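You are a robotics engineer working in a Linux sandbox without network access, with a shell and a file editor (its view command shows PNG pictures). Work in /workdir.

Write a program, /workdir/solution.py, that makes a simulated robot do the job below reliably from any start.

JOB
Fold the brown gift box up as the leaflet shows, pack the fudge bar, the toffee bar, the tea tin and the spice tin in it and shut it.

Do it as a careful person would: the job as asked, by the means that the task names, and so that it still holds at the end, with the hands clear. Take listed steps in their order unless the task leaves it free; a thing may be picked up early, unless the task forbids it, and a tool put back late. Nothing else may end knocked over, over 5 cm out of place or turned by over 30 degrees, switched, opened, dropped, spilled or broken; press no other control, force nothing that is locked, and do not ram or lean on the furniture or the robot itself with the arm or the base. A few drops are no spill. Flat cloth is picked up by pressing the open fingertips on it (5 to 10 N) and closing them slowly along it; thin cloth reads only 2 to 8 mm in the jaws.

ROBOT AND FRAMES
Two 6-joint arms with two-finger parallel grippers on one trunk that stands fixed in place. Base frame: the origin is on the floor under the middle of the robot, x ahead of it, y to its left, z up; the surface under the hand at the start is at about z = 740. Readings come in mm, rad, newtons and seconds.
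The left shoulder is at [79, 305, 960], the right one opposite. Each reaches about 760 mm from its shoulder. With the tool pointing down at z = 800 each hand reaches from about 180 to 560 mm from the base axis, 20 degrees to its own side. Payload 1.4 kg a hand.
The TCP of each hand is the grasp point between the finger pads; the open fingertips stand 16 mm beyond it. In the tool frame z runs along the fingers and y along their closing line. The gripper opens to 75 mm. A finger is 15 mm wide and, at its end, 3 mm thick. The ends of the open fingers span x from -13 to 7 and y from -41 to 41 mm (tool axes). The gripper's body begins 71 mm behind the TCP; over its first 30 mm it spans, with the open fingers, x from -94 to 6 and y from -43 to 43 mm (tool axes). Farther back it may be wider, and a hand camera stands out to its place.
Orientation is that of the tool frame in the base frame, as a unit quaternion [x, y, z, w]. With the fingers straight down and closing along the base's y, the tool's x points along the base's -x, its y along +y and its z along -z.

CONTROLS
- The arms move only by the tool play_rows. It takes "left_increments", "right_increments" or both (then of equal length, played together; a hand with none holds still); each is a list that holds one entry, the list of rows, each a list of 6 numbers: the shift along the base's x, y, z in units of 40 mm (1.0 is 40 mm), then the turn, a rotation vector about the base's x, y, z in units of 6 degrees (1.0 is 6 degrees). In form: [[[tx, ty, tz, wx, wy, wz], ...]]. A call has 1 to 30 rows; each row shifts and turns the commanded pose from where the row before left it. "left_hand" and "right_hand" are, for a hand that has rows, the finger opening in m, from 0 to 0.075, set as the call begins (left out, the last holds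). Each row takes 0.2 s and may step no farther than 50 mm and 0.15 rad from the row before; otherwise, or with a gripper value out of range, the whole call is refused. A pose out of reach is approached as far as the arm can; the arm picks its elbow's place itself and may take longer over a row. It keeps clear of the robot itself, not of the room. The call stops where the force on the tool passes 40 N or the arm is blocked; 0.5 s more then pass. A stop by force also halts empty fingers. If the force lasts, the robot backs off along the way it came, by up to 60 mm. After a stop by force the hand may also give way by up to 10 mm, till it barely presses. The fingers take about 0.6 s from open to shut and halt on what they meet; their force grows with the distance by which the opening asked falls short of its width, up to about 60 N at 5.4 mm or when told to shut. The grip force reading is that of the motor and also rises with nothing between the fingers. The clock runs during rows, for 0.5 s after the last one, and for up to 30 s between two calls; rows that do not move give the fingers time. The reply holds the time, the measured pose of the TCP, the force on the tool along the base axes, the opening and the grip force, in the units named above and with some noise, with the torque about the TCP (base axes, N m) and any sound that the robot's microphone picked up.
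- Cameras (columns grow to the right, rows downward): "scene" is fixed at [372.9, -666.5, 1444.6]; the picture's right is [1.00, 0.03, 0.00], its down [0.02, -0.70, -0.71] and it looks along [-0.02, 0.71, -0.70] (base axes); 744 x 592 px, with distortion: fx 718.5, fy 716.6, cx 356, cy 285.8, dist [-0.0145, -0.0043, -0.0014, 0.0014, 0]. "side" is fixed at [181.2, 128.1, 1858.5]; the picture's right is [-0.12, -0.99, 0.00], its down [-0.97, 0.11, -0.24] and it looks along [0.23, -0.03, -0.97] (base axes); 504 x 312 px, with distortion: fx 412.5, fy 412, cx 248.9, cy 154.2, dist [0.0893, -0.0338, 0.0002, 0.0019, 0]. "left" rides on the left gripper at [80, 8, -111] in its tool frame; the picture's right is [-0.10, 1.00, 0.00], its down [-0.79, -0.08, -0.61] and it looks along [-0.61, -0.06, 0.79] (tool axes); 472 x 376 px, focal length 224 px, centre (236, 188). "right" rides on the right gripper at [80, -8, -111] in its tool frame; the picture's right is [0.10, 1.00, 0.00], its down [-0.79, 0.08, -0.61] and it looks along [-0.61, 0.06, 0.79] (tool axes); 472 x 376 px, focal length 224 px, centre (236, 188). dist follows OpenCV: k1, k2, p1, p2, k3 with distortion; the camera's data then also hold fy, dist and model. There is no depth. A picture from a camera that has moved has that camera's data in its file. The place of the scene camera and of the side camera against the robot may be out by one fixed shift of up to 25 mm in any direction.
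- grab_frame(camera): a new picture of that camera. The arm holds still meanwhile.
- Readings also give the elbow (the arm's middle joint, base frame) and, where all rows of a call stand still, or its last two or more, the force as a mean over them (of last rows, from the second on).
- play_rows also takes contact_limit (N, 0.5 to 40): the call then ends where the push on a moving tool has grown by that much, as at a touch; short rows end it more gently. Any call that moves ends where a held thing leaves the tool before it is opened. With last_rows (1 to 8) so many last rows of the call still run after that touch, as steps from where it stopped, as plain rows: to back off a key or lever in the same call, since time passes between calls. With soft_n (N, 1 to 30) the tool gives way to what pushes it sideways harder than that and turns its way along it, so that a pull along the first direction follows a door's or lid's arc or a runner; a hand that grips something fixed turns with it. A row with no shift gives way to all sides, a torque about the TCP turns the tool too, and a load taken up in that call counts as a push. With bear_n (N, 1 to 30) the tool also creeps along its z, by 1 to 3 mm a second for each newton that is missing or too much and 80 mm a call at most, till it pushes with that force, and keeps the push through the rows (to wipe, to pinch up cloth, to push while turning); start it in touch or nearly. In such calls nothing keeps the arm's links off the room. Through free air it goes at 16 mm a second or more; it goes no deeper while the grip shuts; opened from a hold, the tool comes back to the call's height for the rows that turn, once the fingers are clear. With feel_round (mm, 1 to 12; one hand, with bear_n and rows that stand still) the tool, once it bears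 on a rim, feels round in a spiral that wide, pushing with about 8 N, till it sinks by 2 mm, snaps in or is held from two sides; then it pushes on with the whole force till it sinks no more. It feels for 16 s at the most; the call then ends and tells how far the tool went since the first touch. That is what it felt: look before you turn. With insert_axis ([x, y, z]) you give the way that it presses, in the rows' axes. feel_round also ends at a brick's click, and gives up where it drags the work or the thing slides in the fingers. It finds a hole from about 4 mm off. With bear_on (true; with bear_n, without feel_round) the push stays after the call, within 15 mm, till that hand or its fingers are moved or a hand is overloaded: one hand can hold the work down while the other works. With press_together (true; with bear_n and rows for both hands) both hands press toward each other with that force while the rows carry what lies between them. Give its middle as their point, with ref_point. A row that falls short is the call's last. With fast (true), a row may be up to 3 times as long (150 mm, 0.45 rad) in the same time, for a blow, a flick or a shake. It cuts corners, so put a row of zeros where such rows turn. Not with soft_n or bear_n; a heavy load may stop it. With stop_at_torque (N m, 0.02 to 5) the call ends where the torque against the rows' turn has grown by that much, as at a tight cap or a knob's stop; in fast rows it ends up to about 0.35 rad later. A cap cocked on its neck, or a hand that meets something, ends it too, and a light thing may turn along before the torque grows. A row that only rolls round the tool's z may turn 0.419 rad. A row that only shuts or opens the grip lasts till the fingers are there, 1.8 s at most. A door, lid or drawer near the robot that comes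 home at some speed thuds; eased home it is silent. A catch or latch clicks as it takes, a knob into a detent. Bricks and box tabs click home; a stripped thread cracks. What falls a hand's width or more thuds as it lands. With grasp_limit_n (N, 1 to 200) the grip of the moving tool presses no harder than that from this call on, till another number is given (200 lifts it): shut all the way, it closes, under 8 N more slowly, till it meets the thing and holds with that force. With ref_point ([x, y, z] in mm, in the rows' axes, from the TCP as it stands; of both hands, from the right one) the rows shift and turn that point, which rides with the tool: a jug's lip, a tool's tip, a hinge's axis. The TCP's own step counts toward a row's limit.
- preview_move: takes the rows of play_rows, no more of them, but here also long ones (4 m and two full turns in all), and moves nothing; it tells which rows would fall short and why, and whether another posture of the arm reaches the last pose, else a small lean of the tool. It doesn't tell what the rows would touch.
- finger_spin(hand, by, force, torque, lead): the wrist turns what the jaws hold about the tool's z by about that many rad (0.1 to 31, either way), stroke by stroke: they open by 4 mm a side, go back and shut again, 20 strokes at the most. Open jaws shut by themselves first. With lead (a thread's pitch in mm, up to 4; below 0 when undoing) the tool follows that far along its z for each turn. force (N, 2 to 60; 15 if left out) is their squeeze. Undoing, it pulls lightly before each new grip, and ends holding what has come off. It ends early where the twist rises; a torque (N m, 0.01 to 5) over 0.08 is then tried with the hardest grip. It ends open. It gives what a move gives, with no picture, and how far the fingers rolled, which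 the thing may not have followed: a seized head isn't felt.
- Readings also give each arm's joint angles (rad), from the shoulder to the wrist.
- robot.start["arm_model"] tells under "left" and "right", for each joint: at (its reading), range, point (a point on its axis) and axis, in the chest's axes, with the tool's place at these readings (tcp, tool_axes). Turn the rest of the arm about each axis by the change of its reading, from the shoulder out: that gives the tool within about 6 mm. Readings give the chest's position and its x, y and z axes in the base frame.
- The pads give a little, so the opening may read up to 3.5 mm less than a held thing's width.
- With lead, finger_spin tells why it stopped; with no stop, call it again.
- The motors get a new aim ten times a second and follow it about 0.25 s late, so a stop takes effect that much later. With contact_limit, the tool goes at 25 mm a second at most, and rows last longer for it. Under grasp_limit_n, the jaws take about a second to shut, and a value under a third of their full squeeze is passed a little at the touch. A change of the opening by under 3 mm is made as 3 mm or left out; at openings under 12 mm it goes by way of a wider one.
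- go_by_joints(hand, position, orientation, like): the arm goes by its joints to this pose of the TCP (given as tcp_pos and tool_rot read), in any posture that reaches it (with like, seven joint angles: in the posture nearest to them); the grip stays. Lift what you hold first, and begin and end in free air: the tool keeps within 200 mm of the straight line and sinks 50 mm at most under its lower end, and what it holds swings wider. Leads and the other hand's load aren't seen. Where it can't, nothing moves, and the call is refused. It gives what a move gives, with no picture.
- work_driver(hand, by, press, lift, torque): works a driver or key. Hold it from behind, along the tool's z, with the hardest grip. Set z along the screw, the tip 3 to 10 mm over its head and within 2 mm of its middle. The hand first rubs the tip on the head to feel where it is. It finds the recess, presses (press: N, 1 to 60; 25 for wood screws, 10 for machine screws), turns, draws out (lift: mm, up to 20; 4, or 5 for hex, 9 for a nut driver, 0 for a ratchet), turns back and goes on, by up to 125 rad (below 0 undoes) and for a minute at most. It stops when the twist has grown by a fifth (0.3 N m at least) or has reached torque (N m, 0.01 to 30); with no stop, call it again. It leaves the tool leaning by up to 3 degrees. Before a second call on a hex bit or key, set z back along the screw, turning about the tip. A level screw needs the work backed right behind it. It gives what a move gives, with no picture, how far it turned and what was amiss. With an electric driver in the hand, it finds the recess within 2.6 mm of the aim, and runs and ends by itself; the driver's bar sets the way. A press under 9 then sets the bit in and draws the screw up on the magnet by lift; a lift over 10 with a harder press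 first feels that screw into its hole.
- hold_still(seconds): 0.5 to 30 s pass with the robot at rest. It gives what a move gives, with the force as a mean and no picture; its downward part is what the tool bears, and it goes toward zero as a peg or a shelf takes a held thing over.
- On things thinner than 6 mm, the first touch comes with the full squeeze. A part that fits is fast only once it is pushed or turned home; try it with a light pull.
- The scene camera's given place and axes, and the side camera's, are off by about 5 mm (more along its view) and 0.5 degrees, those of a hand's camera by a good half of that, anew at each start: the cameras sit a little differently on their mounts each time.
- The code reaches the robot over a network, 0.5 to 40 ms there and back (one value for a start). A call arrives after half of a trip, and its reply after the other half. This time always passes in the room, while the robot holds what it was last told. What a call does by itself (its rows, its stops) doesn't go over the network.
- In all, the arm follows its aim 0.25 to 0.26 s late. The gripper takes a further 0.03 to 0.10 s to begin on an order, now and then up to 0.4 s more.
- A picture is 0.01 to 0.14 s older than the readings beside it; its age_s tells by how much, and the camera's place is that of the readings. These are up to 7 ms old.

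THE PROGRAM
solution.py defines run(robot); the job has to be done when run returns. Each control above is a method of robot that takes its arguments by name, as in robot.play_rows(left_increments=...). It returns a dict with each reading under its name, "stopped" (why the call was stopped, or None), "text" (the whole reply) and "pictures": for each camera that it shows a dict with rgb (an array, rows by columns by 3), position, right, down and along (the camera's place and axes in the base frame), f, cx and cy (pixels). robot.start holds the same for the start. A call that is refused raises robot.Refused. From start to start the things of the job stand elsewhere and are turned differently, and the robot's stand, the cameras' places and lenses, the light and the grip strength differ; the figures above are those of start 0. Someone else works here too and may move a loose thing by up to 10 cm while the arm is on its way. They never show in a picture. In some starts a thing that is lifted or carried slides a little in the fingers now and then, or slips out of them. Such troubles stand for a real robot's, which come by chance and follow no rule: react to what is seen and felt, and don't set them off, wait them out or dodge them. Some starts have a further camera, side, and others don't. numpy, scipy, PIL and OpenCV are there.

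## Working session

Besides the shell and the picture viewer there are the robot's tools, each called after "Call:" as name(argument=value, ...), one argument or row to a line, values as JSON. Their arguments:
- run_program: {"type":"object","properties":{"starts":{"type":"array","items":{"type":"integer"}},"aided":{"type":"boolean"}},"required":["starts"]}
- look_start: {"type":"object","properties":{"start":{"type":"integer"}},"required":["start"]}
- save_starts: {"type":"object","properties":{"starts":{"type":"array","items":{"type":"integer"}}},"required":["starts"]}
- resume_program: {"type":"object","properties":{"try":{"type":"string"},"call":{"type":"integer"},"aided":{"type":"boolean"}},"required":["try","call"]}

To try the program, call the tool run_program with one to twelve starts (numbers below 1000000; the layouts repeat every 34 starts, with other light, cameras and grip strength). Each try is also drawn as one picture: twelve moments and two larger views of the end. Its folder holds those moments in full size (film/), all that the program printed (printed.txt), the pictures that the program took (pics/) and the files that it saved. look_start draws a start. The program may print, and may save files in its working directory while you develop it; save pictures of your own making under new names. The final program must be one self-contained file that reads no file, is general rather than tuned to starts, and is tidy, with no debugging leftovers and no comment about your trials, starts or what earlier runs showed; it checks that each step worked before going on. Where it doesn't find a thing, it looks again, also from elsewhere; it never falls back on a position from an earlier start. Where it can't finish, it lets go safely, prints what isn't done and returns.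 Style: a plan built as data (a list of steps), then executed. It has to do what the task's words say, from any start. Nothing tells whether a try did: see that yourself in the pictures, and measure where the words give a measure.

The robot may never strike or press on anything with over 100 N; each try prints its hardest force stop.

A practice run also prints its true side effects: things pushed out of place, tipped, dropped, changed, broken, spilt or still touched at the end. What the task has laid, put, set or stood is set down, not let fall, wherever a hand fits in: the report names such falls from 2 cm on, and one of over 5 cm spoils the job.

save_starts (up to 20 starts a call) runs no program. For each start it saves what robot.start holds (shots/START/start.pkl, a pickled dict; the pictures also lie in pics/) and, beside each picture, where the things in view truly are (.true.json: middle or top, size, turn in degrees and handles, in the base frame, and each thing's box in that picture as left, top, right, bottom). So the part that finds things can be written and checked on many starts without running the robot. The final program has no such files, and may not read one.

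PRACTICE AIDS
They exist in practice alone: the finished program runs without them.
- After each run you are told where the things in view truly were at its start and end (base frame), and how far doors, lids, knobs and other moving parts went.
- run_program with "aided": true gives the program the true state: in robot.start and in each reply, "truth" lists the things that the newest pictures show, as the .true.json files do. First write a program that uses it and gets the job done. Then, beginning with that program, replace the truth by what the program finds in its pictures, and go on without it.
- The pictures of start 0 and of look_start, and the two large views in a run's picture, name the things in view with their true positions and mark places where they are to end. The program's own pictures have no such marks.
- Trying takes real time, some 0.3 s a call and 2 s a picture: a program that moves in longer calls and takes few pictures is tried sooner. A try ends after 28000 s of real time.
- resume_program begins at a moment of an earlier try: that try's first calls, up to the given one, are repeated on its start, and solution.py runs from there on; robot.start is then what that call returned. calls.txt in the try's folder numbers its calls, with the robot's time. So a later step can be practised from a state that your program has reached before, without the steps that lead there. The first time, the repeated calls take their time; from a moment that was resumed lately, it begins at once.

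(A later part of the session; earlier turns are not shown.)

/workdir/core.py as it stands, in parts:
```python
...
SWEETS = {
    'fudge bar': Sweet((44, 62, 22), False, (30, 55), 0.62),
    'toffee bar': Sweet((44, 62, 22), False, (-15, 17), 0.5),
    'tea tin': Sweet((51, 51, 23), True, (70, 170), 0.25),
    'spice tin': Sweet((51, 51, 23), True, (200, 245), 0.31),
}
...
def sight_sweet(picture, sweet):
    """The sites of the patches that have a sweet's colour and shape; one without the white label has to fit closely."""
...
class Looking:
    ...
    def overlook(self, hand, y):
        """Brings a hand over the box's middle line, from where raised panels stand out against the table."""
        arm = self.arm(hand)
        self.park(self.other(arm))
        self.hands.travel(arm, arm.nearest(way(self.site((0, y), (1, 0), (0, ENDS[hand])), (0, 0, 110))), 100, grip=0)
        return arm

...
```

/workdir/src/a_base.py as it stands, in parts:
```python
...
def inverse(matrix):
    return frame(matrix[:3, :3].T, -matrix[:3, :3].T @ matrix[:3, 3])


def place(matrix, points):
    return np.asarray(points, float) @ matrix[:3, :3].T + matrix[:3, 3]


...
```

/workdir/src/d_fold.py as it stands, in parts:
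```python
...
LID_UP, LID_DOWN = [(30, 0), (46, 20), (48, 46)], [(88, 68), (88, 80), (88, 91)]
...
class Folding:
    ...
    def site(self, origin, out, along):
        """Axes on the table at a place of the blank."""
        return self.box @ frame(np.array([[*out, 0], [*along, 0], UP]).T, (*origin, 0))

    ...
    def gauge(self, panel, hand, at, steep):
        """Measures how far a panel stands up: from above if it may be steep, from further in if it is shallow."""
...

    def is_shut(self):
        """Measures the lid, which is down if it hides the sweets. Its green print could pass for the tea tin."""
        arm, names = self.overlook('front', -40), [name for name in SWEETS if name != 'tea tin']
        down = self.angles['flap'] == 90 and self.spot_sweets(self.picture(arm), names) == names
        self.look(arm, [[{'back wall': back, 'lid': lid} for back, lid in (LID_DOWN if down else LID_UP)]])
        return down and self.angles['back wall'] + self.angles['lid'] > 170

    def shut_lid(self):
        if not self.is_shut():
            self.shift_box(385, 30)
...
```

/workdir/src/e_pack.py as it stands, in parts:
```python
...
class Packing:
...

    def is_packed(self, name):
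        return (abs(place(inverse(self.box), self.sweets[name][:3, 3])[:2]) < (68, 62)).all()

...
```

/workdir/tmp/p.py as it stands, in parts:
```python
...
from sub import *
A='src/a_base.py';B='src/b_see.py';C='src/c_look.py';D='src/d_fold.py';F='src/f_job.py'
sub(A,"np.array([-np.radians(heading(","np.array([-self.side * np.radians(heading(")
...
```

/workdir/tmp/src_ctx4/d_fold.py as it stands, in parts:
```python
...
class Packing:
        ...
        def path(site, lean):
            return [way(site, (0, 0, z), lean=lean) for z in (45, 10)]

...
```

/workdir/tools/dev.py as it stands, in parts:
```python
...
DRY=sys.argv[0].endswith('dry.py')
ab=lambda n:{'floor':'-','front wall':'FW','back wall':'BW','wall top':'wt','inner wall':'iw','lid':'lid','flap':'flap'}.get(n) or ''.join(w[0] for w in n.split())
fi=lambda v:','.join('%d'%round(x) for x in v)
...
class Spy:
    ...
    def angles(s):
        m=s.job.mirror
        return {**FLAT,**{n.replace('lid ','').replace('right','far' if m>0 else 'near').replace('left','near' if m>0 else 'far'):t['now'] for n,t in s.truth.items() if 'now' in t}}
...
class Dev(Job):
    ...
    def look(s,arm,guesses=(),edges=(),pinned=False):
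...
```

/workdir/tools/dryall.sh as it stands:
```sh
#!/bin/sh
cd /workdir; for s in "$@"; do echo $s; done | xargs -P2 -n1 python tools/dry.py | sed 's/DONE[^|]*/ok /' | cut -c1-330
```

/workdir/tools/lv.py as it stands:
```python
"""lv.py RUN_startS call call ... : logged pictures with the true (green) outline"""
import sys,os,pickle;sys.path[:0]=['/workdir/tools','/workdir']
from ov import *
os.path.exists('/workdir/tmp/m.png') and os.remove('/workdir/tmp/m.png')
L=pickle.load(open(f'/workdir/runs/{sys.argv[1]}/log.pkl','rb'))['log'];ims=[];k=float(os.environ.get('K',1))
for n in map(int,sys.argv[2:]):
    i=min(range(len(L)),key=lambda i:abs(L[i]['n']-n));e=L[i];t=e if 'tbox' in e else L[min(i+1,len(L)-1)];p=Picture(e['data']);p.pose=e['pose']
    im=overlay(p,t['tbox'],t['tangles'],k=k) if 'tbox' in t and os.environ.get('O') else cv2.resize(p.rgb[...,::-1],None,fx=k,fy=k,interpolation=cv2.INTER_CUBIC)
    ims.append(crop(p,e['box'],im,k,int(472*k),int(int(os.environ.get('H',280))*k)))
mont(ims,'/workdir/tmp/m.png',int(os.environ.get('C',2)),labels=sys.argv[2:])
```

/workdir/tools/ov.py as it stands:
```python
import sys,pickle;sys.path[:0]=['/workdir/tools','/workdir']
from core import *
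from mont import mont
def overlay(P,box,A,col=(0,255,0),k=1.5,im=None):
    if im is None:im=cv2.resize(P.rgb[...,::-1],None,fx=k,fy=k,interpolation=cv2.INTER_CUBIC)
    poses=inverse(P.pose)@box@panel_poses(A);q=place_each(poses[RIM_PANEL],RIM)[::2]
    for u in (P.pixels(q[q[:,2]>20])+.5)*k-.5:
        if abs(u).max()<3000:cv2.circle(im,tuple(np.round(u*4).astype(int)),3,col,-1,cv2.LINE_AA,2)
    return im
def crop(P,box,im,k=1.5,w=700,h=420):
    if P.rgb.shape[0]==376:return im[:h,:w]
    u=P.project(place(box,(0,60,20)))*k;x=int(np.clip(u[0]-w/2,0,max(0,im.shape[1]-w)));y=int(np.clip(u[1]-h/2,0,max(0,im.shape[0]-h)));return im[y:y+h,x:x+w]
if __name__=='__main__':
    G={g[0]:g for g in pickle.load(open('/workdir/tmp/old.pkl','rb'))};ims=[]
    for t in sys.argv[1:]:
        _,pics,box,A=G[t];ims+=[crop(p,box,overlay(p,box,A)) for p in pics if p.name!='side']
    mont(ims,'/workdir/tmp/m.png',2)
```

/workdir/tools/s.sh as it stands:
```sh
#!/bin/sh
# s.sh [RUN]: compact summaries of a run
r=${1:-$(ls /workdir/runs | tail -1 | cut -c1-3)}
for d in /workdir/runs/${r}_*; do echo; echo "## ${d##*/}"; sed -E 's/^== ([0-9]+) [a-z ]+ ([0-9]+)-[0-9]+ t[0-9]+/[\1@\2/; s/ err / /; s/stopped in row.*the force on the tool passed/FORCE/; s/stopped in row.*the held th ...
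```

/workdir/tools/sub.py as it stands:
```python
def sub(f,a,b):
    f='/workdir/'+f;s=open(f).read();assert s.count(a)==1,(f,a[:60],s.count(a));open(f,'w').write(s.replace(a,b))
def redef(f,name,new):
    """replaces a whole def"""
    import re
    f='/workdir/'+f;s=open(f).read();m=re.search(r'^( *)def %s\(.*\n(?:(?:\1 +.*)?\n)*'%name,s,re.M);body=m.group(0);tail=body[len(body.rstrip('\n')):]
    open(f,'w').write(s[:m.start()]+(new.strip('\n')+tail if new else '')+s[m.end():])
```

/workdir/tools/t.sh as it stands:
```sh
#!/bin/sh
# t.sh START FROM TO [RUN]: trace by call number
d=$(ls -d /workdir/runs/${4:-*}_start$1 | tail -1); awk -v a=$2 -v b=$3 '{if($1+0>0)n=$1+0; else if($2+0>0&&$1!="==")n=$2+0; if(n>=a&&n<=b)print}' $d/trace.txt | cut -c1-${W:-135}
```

```bash
cd /workdir; cat > tmp/e.py <<'E'
import sys;sys.path.insert(0,'tools')
from sub import *
redef('src/d_fold.py','is_shut','''    def is_shut(self):
        """Measures the lid, which is down if it hides the sweets. Its green print could pass for the tea tin."""
        arm = self.overlook('front', -40)
        picture = self.picture(arm)
        shown = [self.holds(found.site) for name in SWEETS if name != 'tea tin' for found in sight_sweet(picture, SWEETS[name])]
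        down = self.angles['flap'] == 90 and not any(shown)
        self.look(arm, [[{'back wall': back, 'lid': lid} for back, lid in (LID_DOWN if down else LID_UP)]])
        return down and self.angles['back wall'] + self.angles['lid'] > 170
''')
redef('src/e_pack.py','is_packed','''    def holds(self, site):
        return (abs(place(inverse(self.box), site[:3, 3])[:2]) < (68, 62)).all()

    def is_packed(self, name):
        return self.holds(self.sweets[name])
''')
sub('tools/dev.py',"ab=lambda","if DRY:core.require=lambda c,m,r=core.require:r(c or 'pressed home' in m,m)\nab=lambda")
E
python tmp/e.py; sh tools/build.sh; export OMP_NUM_THREADS=1; sh tools/dryall.sh 26 29| tail
```

```text
29 | ok | 646
26 | ok | 642
```

Call:
run_program(
  starts=[94,68,69,70,71,63],
  aided=true,
)

```text
start 94: the program ran to its end; ended at 874 s after 577 calls; force stops 1, the hardest at 40 N; side effects: none; picture: runs/052_start94/film.png
truly, at the start (base frame, mm): brown gift box middle [348.0, -187.0, 741.0], turned 35.0 degrees; fudge bar middle [336.0, 348.0, 751.0], turned -2.0 degrees; brown gift box inside top [347.0, -186.0, 743.0], turned 35.0 degrees; toffee bar middle [555.0, -441.0, 751.0], turned 8.0 degrees; tea tin middle [432.0, 145.0, 751.0], turned 105.0 degrees; spice tin middle [475.0, -520.0, 751.0], turned 162.0 degrees; brown gift box right lid wing middle [310.0, 40.0, 741.0], turned to 0.0 degrees (shut 90.0, open 0.0); brown gift box lid middle [230.0, -20.0, 741.0], turned to -0.0 degrees (shut 90.0, open 0.0); brown gift box lid flap middle [176.0, 58.0, 741.0], turned to 0.0 degrees (shut 90.0, open 0.0); brown gift box right back ear middle [377.0, -39.0, 741.0], turned to 0.0 degrees (shut 90.0, open 0.0); brown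 gift box back wall middle [287.0, -101.0, 741.0], turned to -0.0 degrees (shut 90.0, open 0.0); brown gift box left lid wing middle [147.0, -74.0, 741.0], turned to 0.0 degrees (shut 90.0, open 0.0); brown gift box left back ear middle [198.0, -165.0, 741.0], turned to 0.0 degrees (shut 90.0, open 0.0); brown gift box right side middle [437.0, -124.0, 741.0], turned to -0.0 degrees (shut 90.0, open 0.0); brown gift box left front ear middle [318.0, -336.0, 741.0], turned to -0.0 degrees (shut 90.0, open 0.0); brown gift box left side middle [258.0, -250.0, 741.0], turned to 0.0 degrees (shut 90.0, open 0.0)
truly, at the end (base frame, mm): brown gift box middle [387.0, -30.0, 741.0], turned 0.0 degrees; fudge bar middle [420.0, 6.0, 754.0], turned -90.0 degrees; brown gift box inside top [387.0, -28.0, 743.0], turned 0.0 degrees; toffee bar middle [349.0, -60.0, 754.0], turned 91.0 degrees; tea tin middle [349.0, 11.0, 754.0], turned 27.0 degrees; spice tin middle [422.0, -65.0, 754.0], turned -77.0 degrees; brown gift box wall top middle [387.0, -106.0, 793.0], turned to 90.5 degrees (shut 90.0, open 0.0); brown gift box left front ear middle [332.0, -106.0, 767.0], turned to 89.6 degrees (shut 90.0, open 0.0); brown gift box front wall middle [387.0, -109.0, 767.0], turned to 89.4 degrees (shut 90.0, open 0.0); brown gift box lid flap middle [387.0, -97.0, 774.0], turned to 87.9 degrees (shut 90.0, open 0.0); brown gift box inner wall middle [387.0, -102.0, 767.0], turned to 88.7 degrees (shut 90.0, open 0.0); brown gift box right front ear middle [442.0, -106.0, 767.0], turned to 89.6 degrees (shut 90.0, open 0.0); brown gift box left back ear middle [331.0, 46.0, 767.0], turned to 89.5 degrees (shut 90.0, open 0.0); brown gift box back wall middle [387.0, 51.0, 767.0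], turned to 87.5 degrees (shut 90.0, open 0.0); brown gift box lid middle [387.0, -23.0, 794.0], turned to 91.7 degrees (shut 90.0, open 0.0); brown gift box left lid wing middle [309.0, -26.0, 774.0], turned to 93.6 degrees (shut 90.0, open 0.0)
truly, parts that move: brown gift box right lid wing turns from 90 (shut) to 0 (open) degrees: 0 at the start, 0 to 172 on the way, 94 at the end; brown gift box lid turns from 90 (shut) to 0 (open) degrees: -0 at the start, -2 to 92.1 on the way, 91.7 at the end; brown gift box lid flap turns from 90 (shut) to 0 (open) degrees: 0 at the start, 0 to 133.6 on the way, 87.9 at the end; brown gift box right back ear turns from 90 (shut) to 0 (open) degrees: 0 at the start, -78.9 to 165.8 on the way, 89.4 at the end; brown gift box back wall turns from 90 (shut) to 0 (open) degrees: -0 at the start, -1.8 to 90.5 on the way, 87.5 at the end; brown gift box left lid wing turns from 90 (shut) to 0 (open) degrees: 0 at the start, 0 to 172 on the way, 93.6 at the end; brown gift box left back ear turns from 90 (shut) to 0 (open) degrees: 0 at the start, -75.8 to 170.8 on the way, 89.5 at the end; brown gift box right side turns from 90 (shut) to 0 (open) degrees: -0 at the start, -0 to 161.4 on the way, 89.7 at the end

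start 68: the program ran to its end; ended at 927 s after 618 calls; force stops 0; side effects: none; picture: runs/052_start68/film.png
truly, at the start (base frame, mm): brown gift box middle [383.0, 165.0, 741.0], turned -34.0 degrees; fudge bar middle [574.0, 563.0, 751.0], turned -112.0 degrees; brown gift box inside top [384.0, 167.0, 743.0], turned -34.0 degrees; toffee bar middle [362.0, -268.0, 751.0], turned 152.0 degrees; tea tin middle [342.0, 511.0, 751.0], turned 132.0 degrees; spice tin middle [546.0, -61.0, 751.0], turned 29.0 degrees; brown gift box inner wall middle [291.0, 31.0, 741.0], turned to -0.0 degrees (shut 90.0, open 0.0); brown gift box wall top middle [307.0, 55.0, 741.0], turned to -0.0 degrees (shut 90.0, open 0.0); brown gift box front wall middle [324.0, 79.0, 741.0], turned to -0.0 degrees (shut 90.0, open 0.0); brown gift box right front ear middle [414.0, 17.0, 741.0], turned to -0.0 degrees (shut 90.0, open 0.0); brown gift box left front ear middle [233.0, 140.0, 741.0], turned to -0.0 degrees (shut 90.0, open 0.0); brown gift box left back ear middle [351.0, 313.0, 741.0], turned to 0.0 degrees (shut 90.0, open 0.0); brown gift box left side middle [292.0, 227.0, 741.0], turned to -0.0 degrees (shut 90.0, open 0.0); brown gift box right side middle [473.0, 103.0, 741.0], turned to -0.0 degrees (shut 90.0, open 0.0); brown gift box left lid wing middle [418.0, 392.0, 741.0], turned to 0.0 degrees (shut 90.0, open 0.0); brown gift box back wall middle [442.0, 252.0, 741.0], turned to -0.0 degrees (shut 90.0, open 0.0)
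truly, at the end (base frame, mm): brown gift box middle [383.0, -32.0, 741.0], turned 0.0 degrees; fudge bar middle [420.0, 1.0, 754.0], turned 90.0 degrees; brown gift box inside top [383.0, -30.0, 743.0], turned 0.0 degrees; toffee bar middle [343.0, -65.0, 754.0], turned -90.0 degrees; tea tin middle [350.0, 9.0, 754.0], turned 9.0 degrees; spice tin middle [416.0, -69.0, 754.0], turned 101.0 degrees; brown gift box wall top middle [383.0, -108.0, 793.0], turned to 89.9 degrees (shut 90.0, open 0.0); brown gift box left front ear middle [329.0, -107.0, 766.0], turned to 89.6 degrees (shut 90.0, open 0.0); brown gift box front wall middle [383.0, -111.0, 767.0], turned to 89.4 degrees (shut 90.0, open 0.0); brown gift box lid flap middle [383.0, -100.0, 774.0], turned to 87.9 degrees (shut 90.0, open 0.0); brown gift box inner wall middle [383.0, -104.0, 767.0], turned to 89.2 degrees (shut 90.0, open 0.0); brown gift box right front ear middle [438.0, -108.0, 767.0], turned to 89.6 degrees (shut 90.0, open 0.0); brown gift box left back ear middle [329.0, 44.0, 766.0], turned to 89.5 degrees (shut 90.0, open 0.0); brown gift box back wall middle [384.0, 48.0, 767.0], turned to 87.5 degrees (shut 90.0, open 0.0); brown gift box lid middle [383.0, -25.0, 794.0], turned to 91.7 degrees (shut 90.0, open 0.0); brown gift box left lid wing middle [305.0, -28.0, 774.0], turned to 94.1 degrees (shut 90.0, open 0.0)
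truly, parts that move: brown gift box inner wall turns from 90 (shut) to 0 (open) degrees: -0 at the start, -0 to 107.6 on the way, 89.2 at the end; brown gift box wall top turns from 90 (shut) to 0 (open) degrees: -0 at the start, -0 to 98 on the way, 89.9 at the end; brown gift box front wall turns from 90 (shut) to 0 (open) degrees: -0 at the start, -0 to 90.5 on the way, 89.4 at the end; brown gift box right front ear turns from 90 (shut) to 0 (open) degrees: -0 at the start, -74 to 172 on the way, 89.6 at the end; brown gift box left front ear turns from 90 (shut) to 0 (open) degrees: -0 at the start, -77.7 to 169.7 on the way, 89.6 at the end; brown gift box left back ear turns from 90 (shut) to 0 (open) degrees: 0 at the start, -77.7 to 172 on the way, 89.5 at the end; brown gift box left side turns from 90 (shut) to 0 (open) degrees: -0 at the start, -0 to 160.9 on the way, 91.4 at the end; brown gift box right side turns from 90 (shut) to 0 (open) degrees: -0 at the start, -0 to 160.2 on the way, 89.6 at the end

start 69: the program ran to its end; ended at 797 s after 562 calls; force stops 1, the hardest at 40 N; side effects: none; picture: runs/052_start69/film.png
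truly, at the start (base frame, mm): brown gift box middle [458.0, -47.0, 741.0], turned 164.0 degrees; fudge bar middle [434.0, 311.0, 751.0], turned -178.0 degrees; brown gift box inside top [457.0, -49.0, 743.0], turned 164.0 degrees; toffee bar middle [523.0, -345.0, 751.0], turned 19.0 degrees; tea tin middle [653.0, 342.0, 751.0], turned 160.0 degrees; spice tin middle [678.0, -462.0, 751.0], turned -175.0 degrees; brown gift box right front ear middle [381.0, 84.0, 741.0], turned to -0.0 degrees (shut 90.0, open 0.0); brown gift box right side middle [352.0, -17.0, 741.0], turned to -0.0 degrees (shut 90.0, open 0.0); brown gift box front wall middle [486.0, 54.0, 741.0], turned to -0.0 degrees (shut 90.0, open 0.0); brown gift box wall top middle [494.0, 82.0, 741.0], turned to -0.0 degrees (shut 90.0, open 0.0); brown gift box inner wall middle [502.0, 109.0, 741.0], turned to -0.0 degrees (shut 90.0, open 0.0); brown gift box right back ear middle [324.0, -117.0, 741.0], turned to 0.0 degrees (shut 90.0, open 0.0); brown gift box lid flap middle [376.0, -335.0, 741.0], turned to 0.0 degrees (shut 90.0, open 0.0); brown gift box back wall middle [429.0, -148.0, 741.0], turned to -0.0 degrees (shut 90.0, open 0.0); brown gift box left front ear middle [592.0, 24.0, 741.0], turned to -0.0 degrees (shut 90.0, open 0.0); brown gift box left side middle [563.0, -77.0, 741.0], turned to -0.0 degrees (shut 90.0, open 0.0)
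truly, at the end (base frame, mm): brown gift box middle [385.0, 30.0, 741.0], turned -179.0 degrees; fudge bar middle [429.0, 396.0, 751.0], turned -165.0 degrees; brown gift box inside top [386.0, 28.0, 743.0], turned -179.0 degrees; toffee bar middle [429.0, -438.0, 751.0], turned -20.0 degrees; tea tin middle [653.0, 342.0, 751.0], turned 160.0 degrees; spice tin middle [678.0, -462.0, 751.0], turned -175.0 degrees; brown gift box lid flap middle [388.0, -216.0, 866.0], turned to 68.8 degrees (shut 90.0, open 0.0); brown gift box right lid wing middle [308.0, -150.0, 825.0], turned to 92.2 degrees (shut 90.0, open 0.0); brown gift box lid middle [387.0, -156.0, 807.0], turned to -0.4 degrees (shut 90.0, open 0.0); brown gift box left lid wing middle [465.0, -148.0, 825.0], turned to 93.5 degrees (shut 90.0, open 0.0); brown gift box wall top middle [385.0, 106.0, 793.0], turned to 89.3 degrees (shut 90.0, open 0.0); brown gift box right front ear middle [330.0, 105.0, 767.0], turned to 89.6 degrees (shut 90.0, open 0.0); brown gift box front wall middle [385.0, 109.0, 767.0], turned to 89.4 degrees (shut 90.0, open 0.0); brown gift box inner wall middle [385.0, 102.0, 767.0], turned to 89.9 degrees (shut 90.0, open 0.0); brown gift box left front ear middle [440.0, 106.0, 767.0], turned to 89.6 degrees (shut 90.0, open 0.0); brown gift box back wall middle [386.0, -71.0, 755.0], turned to 31.6 degrees (shut 90.0, open 0.0)
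truly, parts that move: brown gift box right front ear turns from 90 (shut) to 0 (open) degrees: -0 at the start, -76.4 to 167.1 on the way, 89.6 at the end; brown gift box right side turns from 90 (shut) to 0 (open) degrees: -0 at the start, -0 to 160.6 on the way, 90.7 at the end; brown gift box front wall turns from 90 (shut) to 0 (open) degrees: -0 at the start, -0 to 90.5 on the way, 89.4 at the end; brown gift box wall top turns from 90 (shut) to 0 (open) degrees: -0 at the start, -0.1 to 98 on the way, 89.3 at the end; brown gift box inner wall turns from 90 (shut) to 0 (open) degrees: -0 at the start, -0.1 to 110.2 on the way, 89.9 at the end; brown gift box right back ear turns from 90 (shut) to 0 (open) degrees: 0 at the start, -76.4 to 171.9 on the way, 87.3 at the end; brown gift box lid flap turns from 90 (shut) to 0 (open) degrees: 0 at the start, 0 to 133.5 on the way, 68.8 at the end; brown gift box back wall turns from 90 (shut) to 0 (open) degrees: -0 at the start, -1.7 to 88.3 on the way, 31.6 at the end

start 70: the program ran to its end; ended at 835 s after 550 calls; force stops 1, the hardest at 40 N; side effects: none; picture: runs/052_start70/film.png
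truly, at the start (base frame, mm): brown gift box middle [421.0, 43.0, 741.0], turned 151.0 degrees; fudge bar middle [523.0, 282.0, 751.0], turned 5.0 degrees; brown gift box inside top [420.0, 41.0, 743.0], turned 151.0 degrees; toffee bar middle [469.0, -391.0, 751.0], turned -51.0 degrees; tea tin middle [349.0, 321.0, 751.0], turned -76.0 degrees; spice tin middle [268.0, -333.0, 751.0], turned -74.0 degrees; brown gift box right front ear middle [376.0, 188.0, 741.0], turned to -0.0 degrees (shut 90.0, open 0.0); brown gift box right side middle [325.0, 96.0, 741.0], turned to -0.0 degrees (shut 90.0, open 0.0); brown gift box front wall middle [471.0, 135.0, 741.0], turned to -0.0 degrees (shut 90.0, open 0.0); brown gift box wall top middle [485.0, 160.0, 741.0], turned to -0.0 degrees (shut 90.0, open 0.0); brown gift box inner wall middle [499.0, 185.0, 741.0], turned to -0.0 degrees (shut 90.0, open 0.0); brown gift box lid middle [322.0, -136.0, 741.0], turned to 0.0 degrees (shut 90.0, open 0.0); brown gift box right lid wing middle [234.0, -91.0, 741.0], turned to 0.0 degrees (shut 90.0, open 0.0); brown gift box lid flap middle [277.0, -219.0, 741.0], turned to 0.0 degrees (shut 90.0, open 0.0); brown gift box back wall middle [370.0, -49.0, 741.0], turned to -0.0 degrees (shut 90.0, open 0.0); brown gift box left lid wing middle [408.0, -187.0, 741.0], turned to 0.0 degrees (shut 90.0, open 0.0)
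truly, at the end (base frame, mm): brown gift box middle [385.0, 28.0, 741.0], turned -180.0 degrees; fudge bar middle [346.0, 59.0, 754.0], turned -90.0 degrees; brown gift box inside top [385.0, 26.0, 743.0], turned -180.0 degrees; toffee bar middle [420.0, -5.0, 754.0], turned 90.0 degrees; tea tin middle [420.0, 64.0, 754.0], turned -171.0 degrees; spice tin middle [348.0, -11.0, 754.0], turned 73.0 degrees; brown gift box wall top middle [385.0, 104.0, 793.0], turned to 89.4 degrees (shut 90.0, open 0.0); brown gift box right front ear middle [331.0, 103.0, 766.0], turned to 89.6 degrees (shut 90.0, open 0.0); brown gift box front wall middle [385.0, 107.0, 767.0], turned to 89.4 degrees (shut 90.0, open 0.0); brown gift box lid flap middle [385.0, 95.0, 773.0], turned to 87.8 degrees (shut 90.0, open 0.0); brown gift box inner wall middle [385.0, 100.0, 767.0], turned to 89.8 degrees (shut 90.0, open 0.0); brown gift box left front ear middle [440.0, 104.0, 767.0], turned to 89.6 degrees (shut 90.0, open 0.0); brown gift box right back ear middle [330.0, -48.0, 766.0], turned to 89.5 degrees (shut 90.0, open 0.0); brown gift box back wall middle [385.0, -53.0, 767.0], turned to 87.5 degrees (shut 90.0, open 0.0); brown gift box lid middle [385.0, 21.0, 793.0], turned to 91.8 degrees (shut 90.0, open 0.0); brown gift box left back ear middle [441.0, -48.0, 767.0], turned to 89.4 degrees (shut 90.0, open 0.0)
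truly, parts that move: brown gift box right front ear turns from 90 (shut) to 0 (open) degrees: -0 at the start, -76.3 to 170.4 on the way, 89.6 at the end; brown gift box right side turns from 90 (shut) to 0 (open) degrees: -0 at the start, -0 to 160.5 on the way, 91.5 at the end; brown gift box front wall turns from 90 (shut) to 0 (open) degrees: -0 at the start, -0 to 90.5 on the way, 89.4 at the end; brown gift box wall top turns from 90 (shut) to 0 (open) degrees: -0 at the start, -0.1 to 97.9 on the way, 89.4 at the end; brown gift box inner wall turns from 90 (shut) to 0 (open) degrees: -0 at the start, -0 to 109.2 on the way, 89.8 at the end; brown gift box lid turns from 90 (shut) to 0 (open) degrees: 0 at the start, -1.8 to 92.5 on the way, 91.8 at the end; brown gift box right lid wing turns from 90 (shut) to 0 (open) degrees: 0 at the start, 0 to 172 on the way, 99.6 at the end; brown gift box lid flap turns from 90 (shut) to 0 (open) degrees: 0 at the start, 0 to 134.5 on the way, 87.8 at the end

start 71: the program ran to its end; ended at 891 s after 621 calls; force stops 1, the hardest at 66 N; side effects: none; picture: runs/052_start71/film.png
truly, at the start (base frame, mm): brown gift box middle [462.0, 22.0, 741.0], turned 156.0 degrees; fudge bar middle [470.0, 487.0, 751.0], turned 90.0 degrees; brown gift box inside top [461.0, 21.0, 743.0], turned 156.0 degrees; toffee bar middle [231.0, -288.0, 751.0], turned 99.0 degrees; tea tin middle [396.0, 354.0, 751.0], turned -39.0 degrees; spice tin middle [506.0, -376.0, 751.0], turned -88.0 degrees; brown gift box right front ear middle [403.0, 162.0, 741.0], turned to -0.0 degrees (shut 90.0, open 0.0); brown gift box right side middle [361.0, 66.0, 741.0], turned to -0.0 degrees (shut 90.0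, open 0.0); brown gift box right lid wing middle [288.0, -129.0, 741.0], turned to 0.0 degrees (shut 90.0, open 0.0); brown gift box front wall middle [503.0, 118.0, 741.0], turned to -0.0 degrees (shut 90.0, open 0.0); brown gift box wall top middle [515.0, 145.0, 741.0], turned to -0.0 degrees (shut 90.0, open 0.0); brown gift box right back ear middle [320.0, -30.0, 741.0], turned to 0.0 degrees (shut 90.0, open 0.0); brown gift box inner wall middle [526.0, 171.0, 741.0], turned to -0.0 degrees (shut 90.0, open 0.0); brown gift box lid middle [380.0, -165.0, 741.0], turned to 0.0 degrees (shut 90.0, open 0.0); brown gift box back wall middle [420.0, -74.0, 741.0], turned to -0.0 degrees (shut 90.0, open 0.0); brown gift box lid flap middle [342.0, -252.0, 741.0], turned to 0.0 degrees (shut 90.0, open 0.0)
truly, at the end (base frame, mm): brown gift box middle [382.0, 29.0, 741.0], turned 180.0 degrees; fudge bar middle [342.0, 61.0, 754.0], turned -90.0 degrees; brown gift box inside top [382.0, 27.0, 743.0], turned 180.0 degrees; toffee bar middle [418.0, -5.0, 754.0], turned 90.0 degrees; tea tin middle [414.0, 63.0, 754.0], turned -128.0 degrees; spice tin middle [346.0, -12.0, 754.0], turned 5.0 degrees; brown gift box wall top middle [383.0, 105.0, 793.0], turned to 89.0 degrees (shut 90.0, open 0.0); brown gift box right front ear middle [328.0, 105.0, 767.0], turned to 89.6 degrees (shut 90.0, open 0.0); brown gift box front wall middle [383.0, 109.0, 767.0], turned to 89.4 degrees (shut 90.0, open 0.0); brown gift box lid flap middle [383.0, 97.0, 774.0], turned to 87.9 degrees (shut 90.0, open 0.0); brown gift box inner wall middle [383.0, 101.0, 767.0], turned to 90.2 degrees (shut 90.0, open 0.0); brown gift box left front ear middle [437.0, 105.0, 767.0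], turned to 89.6 degrees (shut 90.0, open 0.0); brown gift box right back ear middle [327.0, -47.0, 767.0], turned to 89.5 degrees (shut 90.0, open 0.0); brown gift box back wall middle [382.0, -51.0, 767.0], turned to 87.5 degrees (shut 90.0, open 0.0); brown gift box lid middle [382.0, 22.0, 794.0], turned to 91.7 degrees (shut 90.0, open 0.0); brown gift box right lid wing middle [304.0, 26.0, 774.0], turned to 94.0 degrees (shut 90.0, open 0.0)
truly, parts that move: brown gift box right front ear turns from 90 (shut) to 0 (open) degrees: -0 at the start, -77.5 to 170.8 on the way, 89.6 at the end; brown gift box right side turns from 90 (shut) to 0 (open) degrees: -0 at the start, -0 to 160.9 on the way, 90.8 at the end; brown gift box right lid wing turns from 90 (shut) to 0 (open) degrees: 0 at the start, 0 to 172 on the way, 94 at the end; brown gift box front wall turns from 90 (shut) to 0 (open) degrees: -0 at the start, -0 to 90.5 on the way, 89.4 at the end; brown gift box wall top turns from 90 (shut) to 0 (open) degrees: -0 at the start, -0.1 to 98 on the way, 89 at the end; brown gift box right back ear turns from 90 (shut) to 0 (open) degrees: 0 at the start, -77.4 to 167.9 on the way, 89.5 at the end; brown gift box inner wall turns from 90 (shut) to 0 (open) degrees: -0 at the start, -0 to 104.8 on the way, 90.2 at the end; brown gift box lid turns from 90 (shut) to 0 (open) degrees: 0 at the start, -1.9 to 92.1 on the way, 91.7 at the end

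start 63: the program ran to its end; ended at 774 s after 529 calls; force stops 0; side effects: none; picture: runs/052_start63/film.png
truly, at the start (base frame, mm): brown gift box middle [509.0, 11.0, 741.0], turned -159.0 degrees; fudge bar middle [394.0, 327.0, 751.0], turned 38.0 degrees; brown gift box inside top [509.0, 10.0, 743.0], turned -159.0 degrees; toffee bar middle [450.0, -472.0, 751.0], turned 117.0 degrees; tea tin middle [601.0, 456.0, 751.0], turned -105.0 degrees; spice tin middle [397.0, -260.0, 751.0], turned 107.0 degrees; brown gift box inner wall middle [450.0, 163.0, 741.0], turned to -0.0 degrees (shut 90.0, open 0.0); brown gift box right front ear middle [369.0, 70.0, 741.0], turned to -0.0 degrees (shut 90.0, open 0.0); brown gift box wall top middle [460.0, 136.0, 741.0], turned to -0.0 degrees (shut 90.0, open 0.0); brown gift box front wall middle [471.0, 109.0, 741.0], turned to -0.0 degrees (shut 90.0, open 0.0); brown gift box right side middle [406.0, -28.0, 741.0], turned to -0.0 degrees (shut 90.0, open 0.0); brown gift box left front ear middle [573.0, 149.0, 741.0], turned to -0.0 degrees (shut 90.0, open 0.0); brown gift box left side middle [611.0, 51.0, 741.0], turned to -0.0 degrees (shut 90.0, open 0.0); brown gift box right back ear middle [444.0, -125.0, 741.0], turned to 0.0 degrees (shut 90.0, open 0.0); brown gift box back wall middle [546.0, -86.0, 741.0], turned to -0.0 degrees (shut 90.0, open 0.0); brown gift box right lid wing middle [491.0, -218.0, 741.0], turned to 0.0 degrees (shut 90.0, open 0.0)
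truly, at the end (base frame, mm): brown gift box middle [385.0, 99.0, 742.0], turned -180.0 degrees; fudge bar middle [427.0, 399.0, 751.0], turned 15.0 degrees; brown gift box inside top [385.0, 97.0, 743.0], turned -180.0 degrees; toffee bar middle [450.0, -472.0, 751.0], turned 117.0 degrees; tea tin middle [601.0, 456.0, 751.0], turned -105.0 degrees; spice tin middle [388.0, -361.0, 751.0], turned 94.0 degrees; brown gift box wall top middle [385.0, 175.0, 793.0], turned to 89.0 degrees (shut 90.0, open 0.0); brown gift box right front ear middle [331.0, 175.0, 767.0], turned to 89.6 degrees (shut 90.0, open 0.0); brown gift box front wall middle [385.0, 178.0, 767.0], turned to 89.4 degrees (shut 90.0, open 0.0); brown gift box lid flap middle [386.0, -187.0, 761.0], turned to 69.7 degrees (shut 90.0, open 0.0); brown gift box inner wall middle [385.0, 171.0, 767.0], turned to 90.2 degrees (shut 90.0, open 0.0); brown gift box left front ear middle [440.0, 175.0, 767.0], turned to 89.6 degrees (shut 90.0, open 0.0); brown gift box right lid wing middle [307.0, -109.0, 761.0], turned to 91.9 degrees (shut 90.0, open 0.0); brown gift box right side middle [302.0, 99.0, 767.0], turned to 90.4 degrees (shut 90.0, open 0.0); brown gift box lid middle [386.0, -105.0, 741.0], turned to 0.0 degrees (shut 90.0, open 0.0); brown gift box left lid wing middle [465.0, -109.0, 761.0], turned to 92.4 degrees (shut 90.0, open 0.0)
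truly, parts that move: brown gift box inner wall turns from 90 (shut) to 0 (open) degrees: -0 at the start, -0 to 111.1 on the way, 90.2 at the end; brown gift box right front ear turns from 90 (shut) to 0 (open) degrees: -0 at the start, -78.3 to 169.2 on the way, 89.6 at the end; brown gift box wall top turns from 90 (shut) to 0 (open) degrees: -0 at the start, -0 to 97.9 on the way, 89 at the end; brown gift box front wall turns from 90 (shut) to 0 (open) degrees: -0 at the start, -0 to 90.5 on the way, 89.4 at the end; brown gift box right side turns from 90 (shut) to 0 (open) degrees: -0 at the start, -0 to 161.1 on the way, 90.4 at the end; brown gift box left front ear turns from 90 (shut) to 0 (open) degrees: -0 at the start, -77.1 to 172 on the way, 89.6 at the end; brown gift box left side turns from 90 (shut) to 0 (open) degrees: -0 at the start, -0 to 160.8 on the way, 89.8 at the end; brown gift box right back ear turns from 90 (shut) to 0 (open) degrees: 0 at the start, -78.2 to 172 on the way, 86.7 at the end
```

```bash
cd /workdir; W=100 sh tools/s.sh
```

```text
## 052_start63
gauge -2,1,0 mirror -1.0 0,0,-1,-4,0,3 1,0,0,0,3,-2|[0@0|[1@37|[2@39|[3@64 ns:56|[4@141 fs:72|[5@179|[6@214|[7@239 nbe:88 fs:71 fbe:87|[8@265|[9@281|[10@297 FW:89 wt:89 iw:90|[11@328|[12@366|[13@403 flap:70|[14@440 nw:92 fw:92|!! 478 fold the back wall up: the left hand cannot reach|look 488 inspect 3,1,0 BW 9/-0|!! 493 fold the back wall up: the left hand cannot reach|look 503 inspect 3,1,0 BW 10/-0|!! 508 fold the back wall up: the left hand cannot reach|look 518 inspect 3,0,0 BW 12/-0|!! 523 fold the back wall up: the left hand cannot reach|[15@472|
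## 052_start68
gauge -2,-1,-1 mirror 1.0 0,0,1,0,1,-3 0,0,-1,-1,-2,-1|[0@0|[1@36|[2@38|[3@62 ns:55|[4@138 fs:72|[5@176|[6@211|[7@236 ns:79 nbe:88 fs:73 fbe:86|[8@262|[9@278|[10@294 FW:89 wt:89 iw:90|[11@333|[12@370|[13@421 flap:69|[14@458 nw:94 fw:97|[15@509|[16@524|[17@536|[18@548|[19@572|look 597 swing_li:1192 7,1,-1 lid 65/65|[20@584 BW:88 lid:92 flap:88 fbe:89|DONE nw:94 fw:96|
## 052_start69
gauge 0,1,0 mirror -1.0 0,0,0,1,1,-2 0,0,-1,3,1,-2|[0@0|[1@37|[2@39|look 115 gauge:974 8,-2,0 ns 18/19|[3@64 ns:57|162 stroke:865 l e24,-8,14 F2,0,0 w47 B:(367,97,1,0) fs:15 FORCE its limit at 40 N (the readings are|[4@131 fs:72|[5@199|[6@234|[7@259 nbe:88 fs:71 fbe:83|[8@285|[9@301|[10@317 FW:89 wt:89 iw:90 nfe:90|[11@343|[12@381|[13@434 flap:69|[14@471 nw:92 fw:94|!! 517 fold the back wall up: the box does not look as it should|!! 530 fold the back wall up: the box does not look as it should|!! 543 fold the back wall up: the box does not look as it should|!! 556 fold the back wall up: the box does not look as it should|[15@503|
## 052_start70
gauge -2,-1,0 mirror -1.0 0,-1,0,1,0,-3 1,0,0,-2,2,2|[0@0|[1@37|[2@39|[3@63 ns:55|[4@101 fs:72|[5@155|[6@190|[7@215 ns:75 nbe:87 fs:72 fbe:84|[8@241|[9@257|[10@273 FW:89 wt:89 iw:90|[11@299|[12@337|[13@374 flap:69|434 press_ov:1029 r e5,3,1 F0,1,2 w0 nw:172 FORCE its limit at 40 N (the readings are from after the|!! 436 square the wings: the right hand was held up|[14@411 nw:100 fw:93|[15@452|[16@467|[17@480|[18@492|[19@505|look 521 is_shut:1227 1,1,0 BW 26/31 lid 6/-1|[20@517 BW:88 lid:92 flap:88 fbe:89|DONE nw:100|
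## 052_start71
gauge -1,1,1 mirror -1.0 0,0,-1,-2,-1,1 0,0,0,-2,0,-1|[0@0|[1@37|[2@39|[3@64 ns:56|!! 174 fold the far side up: the far side is not between the fingers|[4@130 fs:72|[5@222|[6@256|[7@281 ns:72 nbe:86 fs:73 fbe:82|[8@307|[9@323|352 seat_tab:1127 l e2,-2,-4 F5,-2,1 w9 wt:76 iw:105 FORCE its limit at 66 N (the readings are from |!! 354 lock the front wall: the left hand was held up|look 365 inspect 2,-1,-1 FW 88/90 wt 90/76 iw 90/103|look 368 inspect 2,1,-1 FW 88/90 wt 90/76 iw 90/103|look 371 inspect 1,0,0 FW 87/90 wt 90/76 iw 90/103|[10@339 FW:89 wt:89 iw:90|[11@378|[12@415|[13@452 flap:70|[14@489 nw:94 fw:94|[15@522|[16@537|[17@550|[18@562|[19@576|[20@588 BW:88 lid:92 flap:88 fbe:89|DONE nw:94 fw:93|
## 052_start94
gauge -2,-1,0 mirror 1.0 0,0,0,2,0,2 1,0,0,-4,2,2|[0@0|[1@36|[2@38|71 stroke:865 r e-11,-8,9 F0,0,1 w62 ns:10 FORCE its limit at 40 N (the readings are from after the |!! 100 fold the near side up: the near side is not between the fingers|look 110 inspect 3,-2,0 ns 13/29|look 113 gauge:974 1,1,0 ns 21/29|look 116 gauge:974 1,-1,0 ns 18/29|[3@51 ns:60|[4@132 fs:72|[5@185|[6@220|[7@245 ns:78 nbe:88 fs:73 fbe:85|[8@271|[9@287|[10@303 FW:89 wt:90 iw:89 nfe:90|[11@334|[12@371|[13@408 flap:69|[14@445 nw:94 fw:95|[15@479|[16@494|[17@506|[18@518|[19@531|[20@543 BW:88 lid:92 flap:88 fbe:89|DONE nw:94 fw:94|
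```

```bash
cd /workdir; cat > tools/c.sh <<'E'
#!/bin/sh
# c.sh START FROM TO [RUN]: one-line trace
sh /workdir/tools/t.sh "$@" | grep -v -E "let_go|park" | sed -E 's/:[0-9]+<\w+//; s/stopped in row ([0-9]+).*passed its limit at ([0-9]+).*/STOP r\1 \2N/; s/^ +//; s/([a-z]{4})[a-z_]*:[0-9]*([0-9]{2}) /\1\2 /' | cut -c1-110 | tr '\n' '|'; echo; echo
E
sh tools/c.sh 63 473 479; sh tools/c.sh 69 504 517; sh tools/c.sh 69 155 165; sh tools/c.sh 70 418 435; sh tools/c.sh 71 166 174; sh tools/c.sh 71 348 353; sh tools/c.sh 71 372 377;  sh tools/c.sh 94 66 72; sh tools/c.sh 94 91 100; O=1 H=260 python tools/lv.py 052_start69 516 517
```

```text
474 approach l e0,1,-1 F0,0,1 w40 |look 476 approach err 1,-3,0|477 grip48 l e0,0,-1 F0,-1,2 w40 |478 grip49 l e1,0,-2 F0,-1,1 w2 |!! 478 fold the back wall up: the left hand cannot reach|

505 approach l e2,0,-3 F0,1,3 w40 |look 507 approach err 0,0,-1|508 grip48 l e0,1,-4 F-1,0,3 w40 |509 grip49 l e0,1,-4 F0,0,2 w2 |510 rais66 l e1,0,5 F-2,2,5 w2 B:(385,109,0,88) BW:88 fbe:90|511 rais67 l e2,0,-3 F0,-1,2 w2 B:(384,188,0,0) BW:32 fbe:84|512 rais69 l e1,1,-3 F-2,3,2 w2 B:(385,31,1,0)|513 rais70 l e1,1,-3 F-1,1,2 w40 |514 over58 l e2,2,-2 F0,0,-3 w40 |515 over58 l e0,2,-1 F-3,3,0 w0 |look 517 inspect err 0,-1,-1 BW 32/32|!! 517 fold the back wall up: the box does not look as it should|

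look 155 approach err 2,1,0|156 pry:868 l e0,-2,1 F-5,1,2 w74 |157 pry:869 l e1,-1,2 F-7,3,1 w74 |158 stro60 l e2,-3,1 F1,-1,22 w74 |159 stro61 l e2,-4,1 F6,-1,21 w64 |160 stro65 l e5,-4,2 F6,-1,20 w61 fs:24|161 stro65 l e9,-6,3 F6,-1,20 w56 fs:31|162 stro65 l e24,-8,14 F2,0,0 w47 B:(367,97,1,0) fs:15 STOP r3 40N|165 pry:873 l e-1,1,2 F-8,3,2 w75 |

418 approach r e-2,-1,-3 F-3,-2,0 w0 |look 420 approach err 1,1,0|421 pres24 r e-1,0,1 F0,0,1 w0 |422 pres25 r e9,-1,-1 F5,0,3 w0 fw:128|423 pres29 r e2,0,-7 F2,-1,2 w0 fw:140|424 pres29 r e-15,-5,-13 F1,-2,5 w0 fw:172|425 pres29 r e-10,-5,2 F2,-1,17 w0 |426 pres33 r e-1,-1,1 F0,1,0 w0 fw:94|427 approach r e1,-3,-1 F2,0,1 w0 |look 429 approach err 1,0,-1|430 pres24 r e-1,0,1 F0,0,2 w0 |431 pres25 r e2,0,0 F-6,0,3 w0 nw:136|432 pres29 r e4,1,-1 F-6,0,4 w0 nw:148|433 pres29 r e5,1,-4 F-4,0,4 w0 nw:163|434 pres29 r e5,3,1 F0,1,2 w0 nw:172 STOP r2 40N|

look 167 gaug74 err 1,0,-1 fs 18/18|168 approach l e0,1,-2 F2,-1,1 w75 |look 170 approach err 2,1,-1|171 pinc81 l e1,-1,-1 F0,0,2 w75 |172 pinc82 l e1,0,-2 F0,0,1 w75 |173 pinc83 l e6,0,3 F4,-2,0 w0 B:(321,77,10,2) fs:8|174 pinc84 l e1,1,-3 F-2,2,1 w0 B:(318,75,11,6)|!! 174 fold the far side up: the far side is not between the fingers|

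348 roll17 l e1,6,0 F-3,-1,4 w51 wt:98 iw:59 ns:90|349 seat23 l e0,-3,9 F0,1,5 w28 iw:54|350 seat24 l e0,0,2 F3,0,0 w12 wt:72 iw:102|351 seat26 l e1,1,5 F-2,-3,5 w13 |352 seat27 l e2,-2,-4 F5,-2,1 w9 wt:76 iw:105 STOP r6 66N|

372 over58 l e-2,-1,-1 F2,-1,-1 w0 |look 374 inspect err 1,1,0|375 lock53 l e-1,0,-1 F-5,3,0 w0 |376 lock54 l e-3,-2,1 F0,1,26 w0 wt:89 iw:90|377 lock56 l e0,-2,0 F-1,1,-2 w0 |== 10 lock front wall 339-377 t533 FW:89 wt:89 iw:90|

66 stro65 r e-7,-3,5 F-5,-1,22 w66 ns:27|67 stro66 r e-3,-3,5 F1,2,20 w69 ns:8|68 stro60 r e-1,-3,4 F-3,1,26 w75 |69 stro61 r e-2,-2,4 F-9,-2,28 w67 |70 stro65 r e-5,-2,5 F-8,-2,24 w66 ns:21|71 stro65 r e-11,-8,9 F0,0,1 w62 ns:10 STOP r3 40N|

91 gaug73 r e0,-1,1 F-4,-1,0 w75 |look 93 gaug74 err 1,-2,0 ns 15/19|94 approach r e-2,-1,-2 F0,0,2 w75 |look 96 approach err 1,1,0|97 pinc81 r e-1,0,-1 F1,-1,2 w75 |98 pinc82 r e-1,-1,1 F0,0,3 w75 |99 pinc83 r e-22,-12,20 F-10,1,19 w16 B:(416,-131,23,0) ns:35|100 pinc84 r e-11,-6,15 F-6,2,15 w7 ns:60|!! 100 fold the near side up: the near side is not between the fingers|
```

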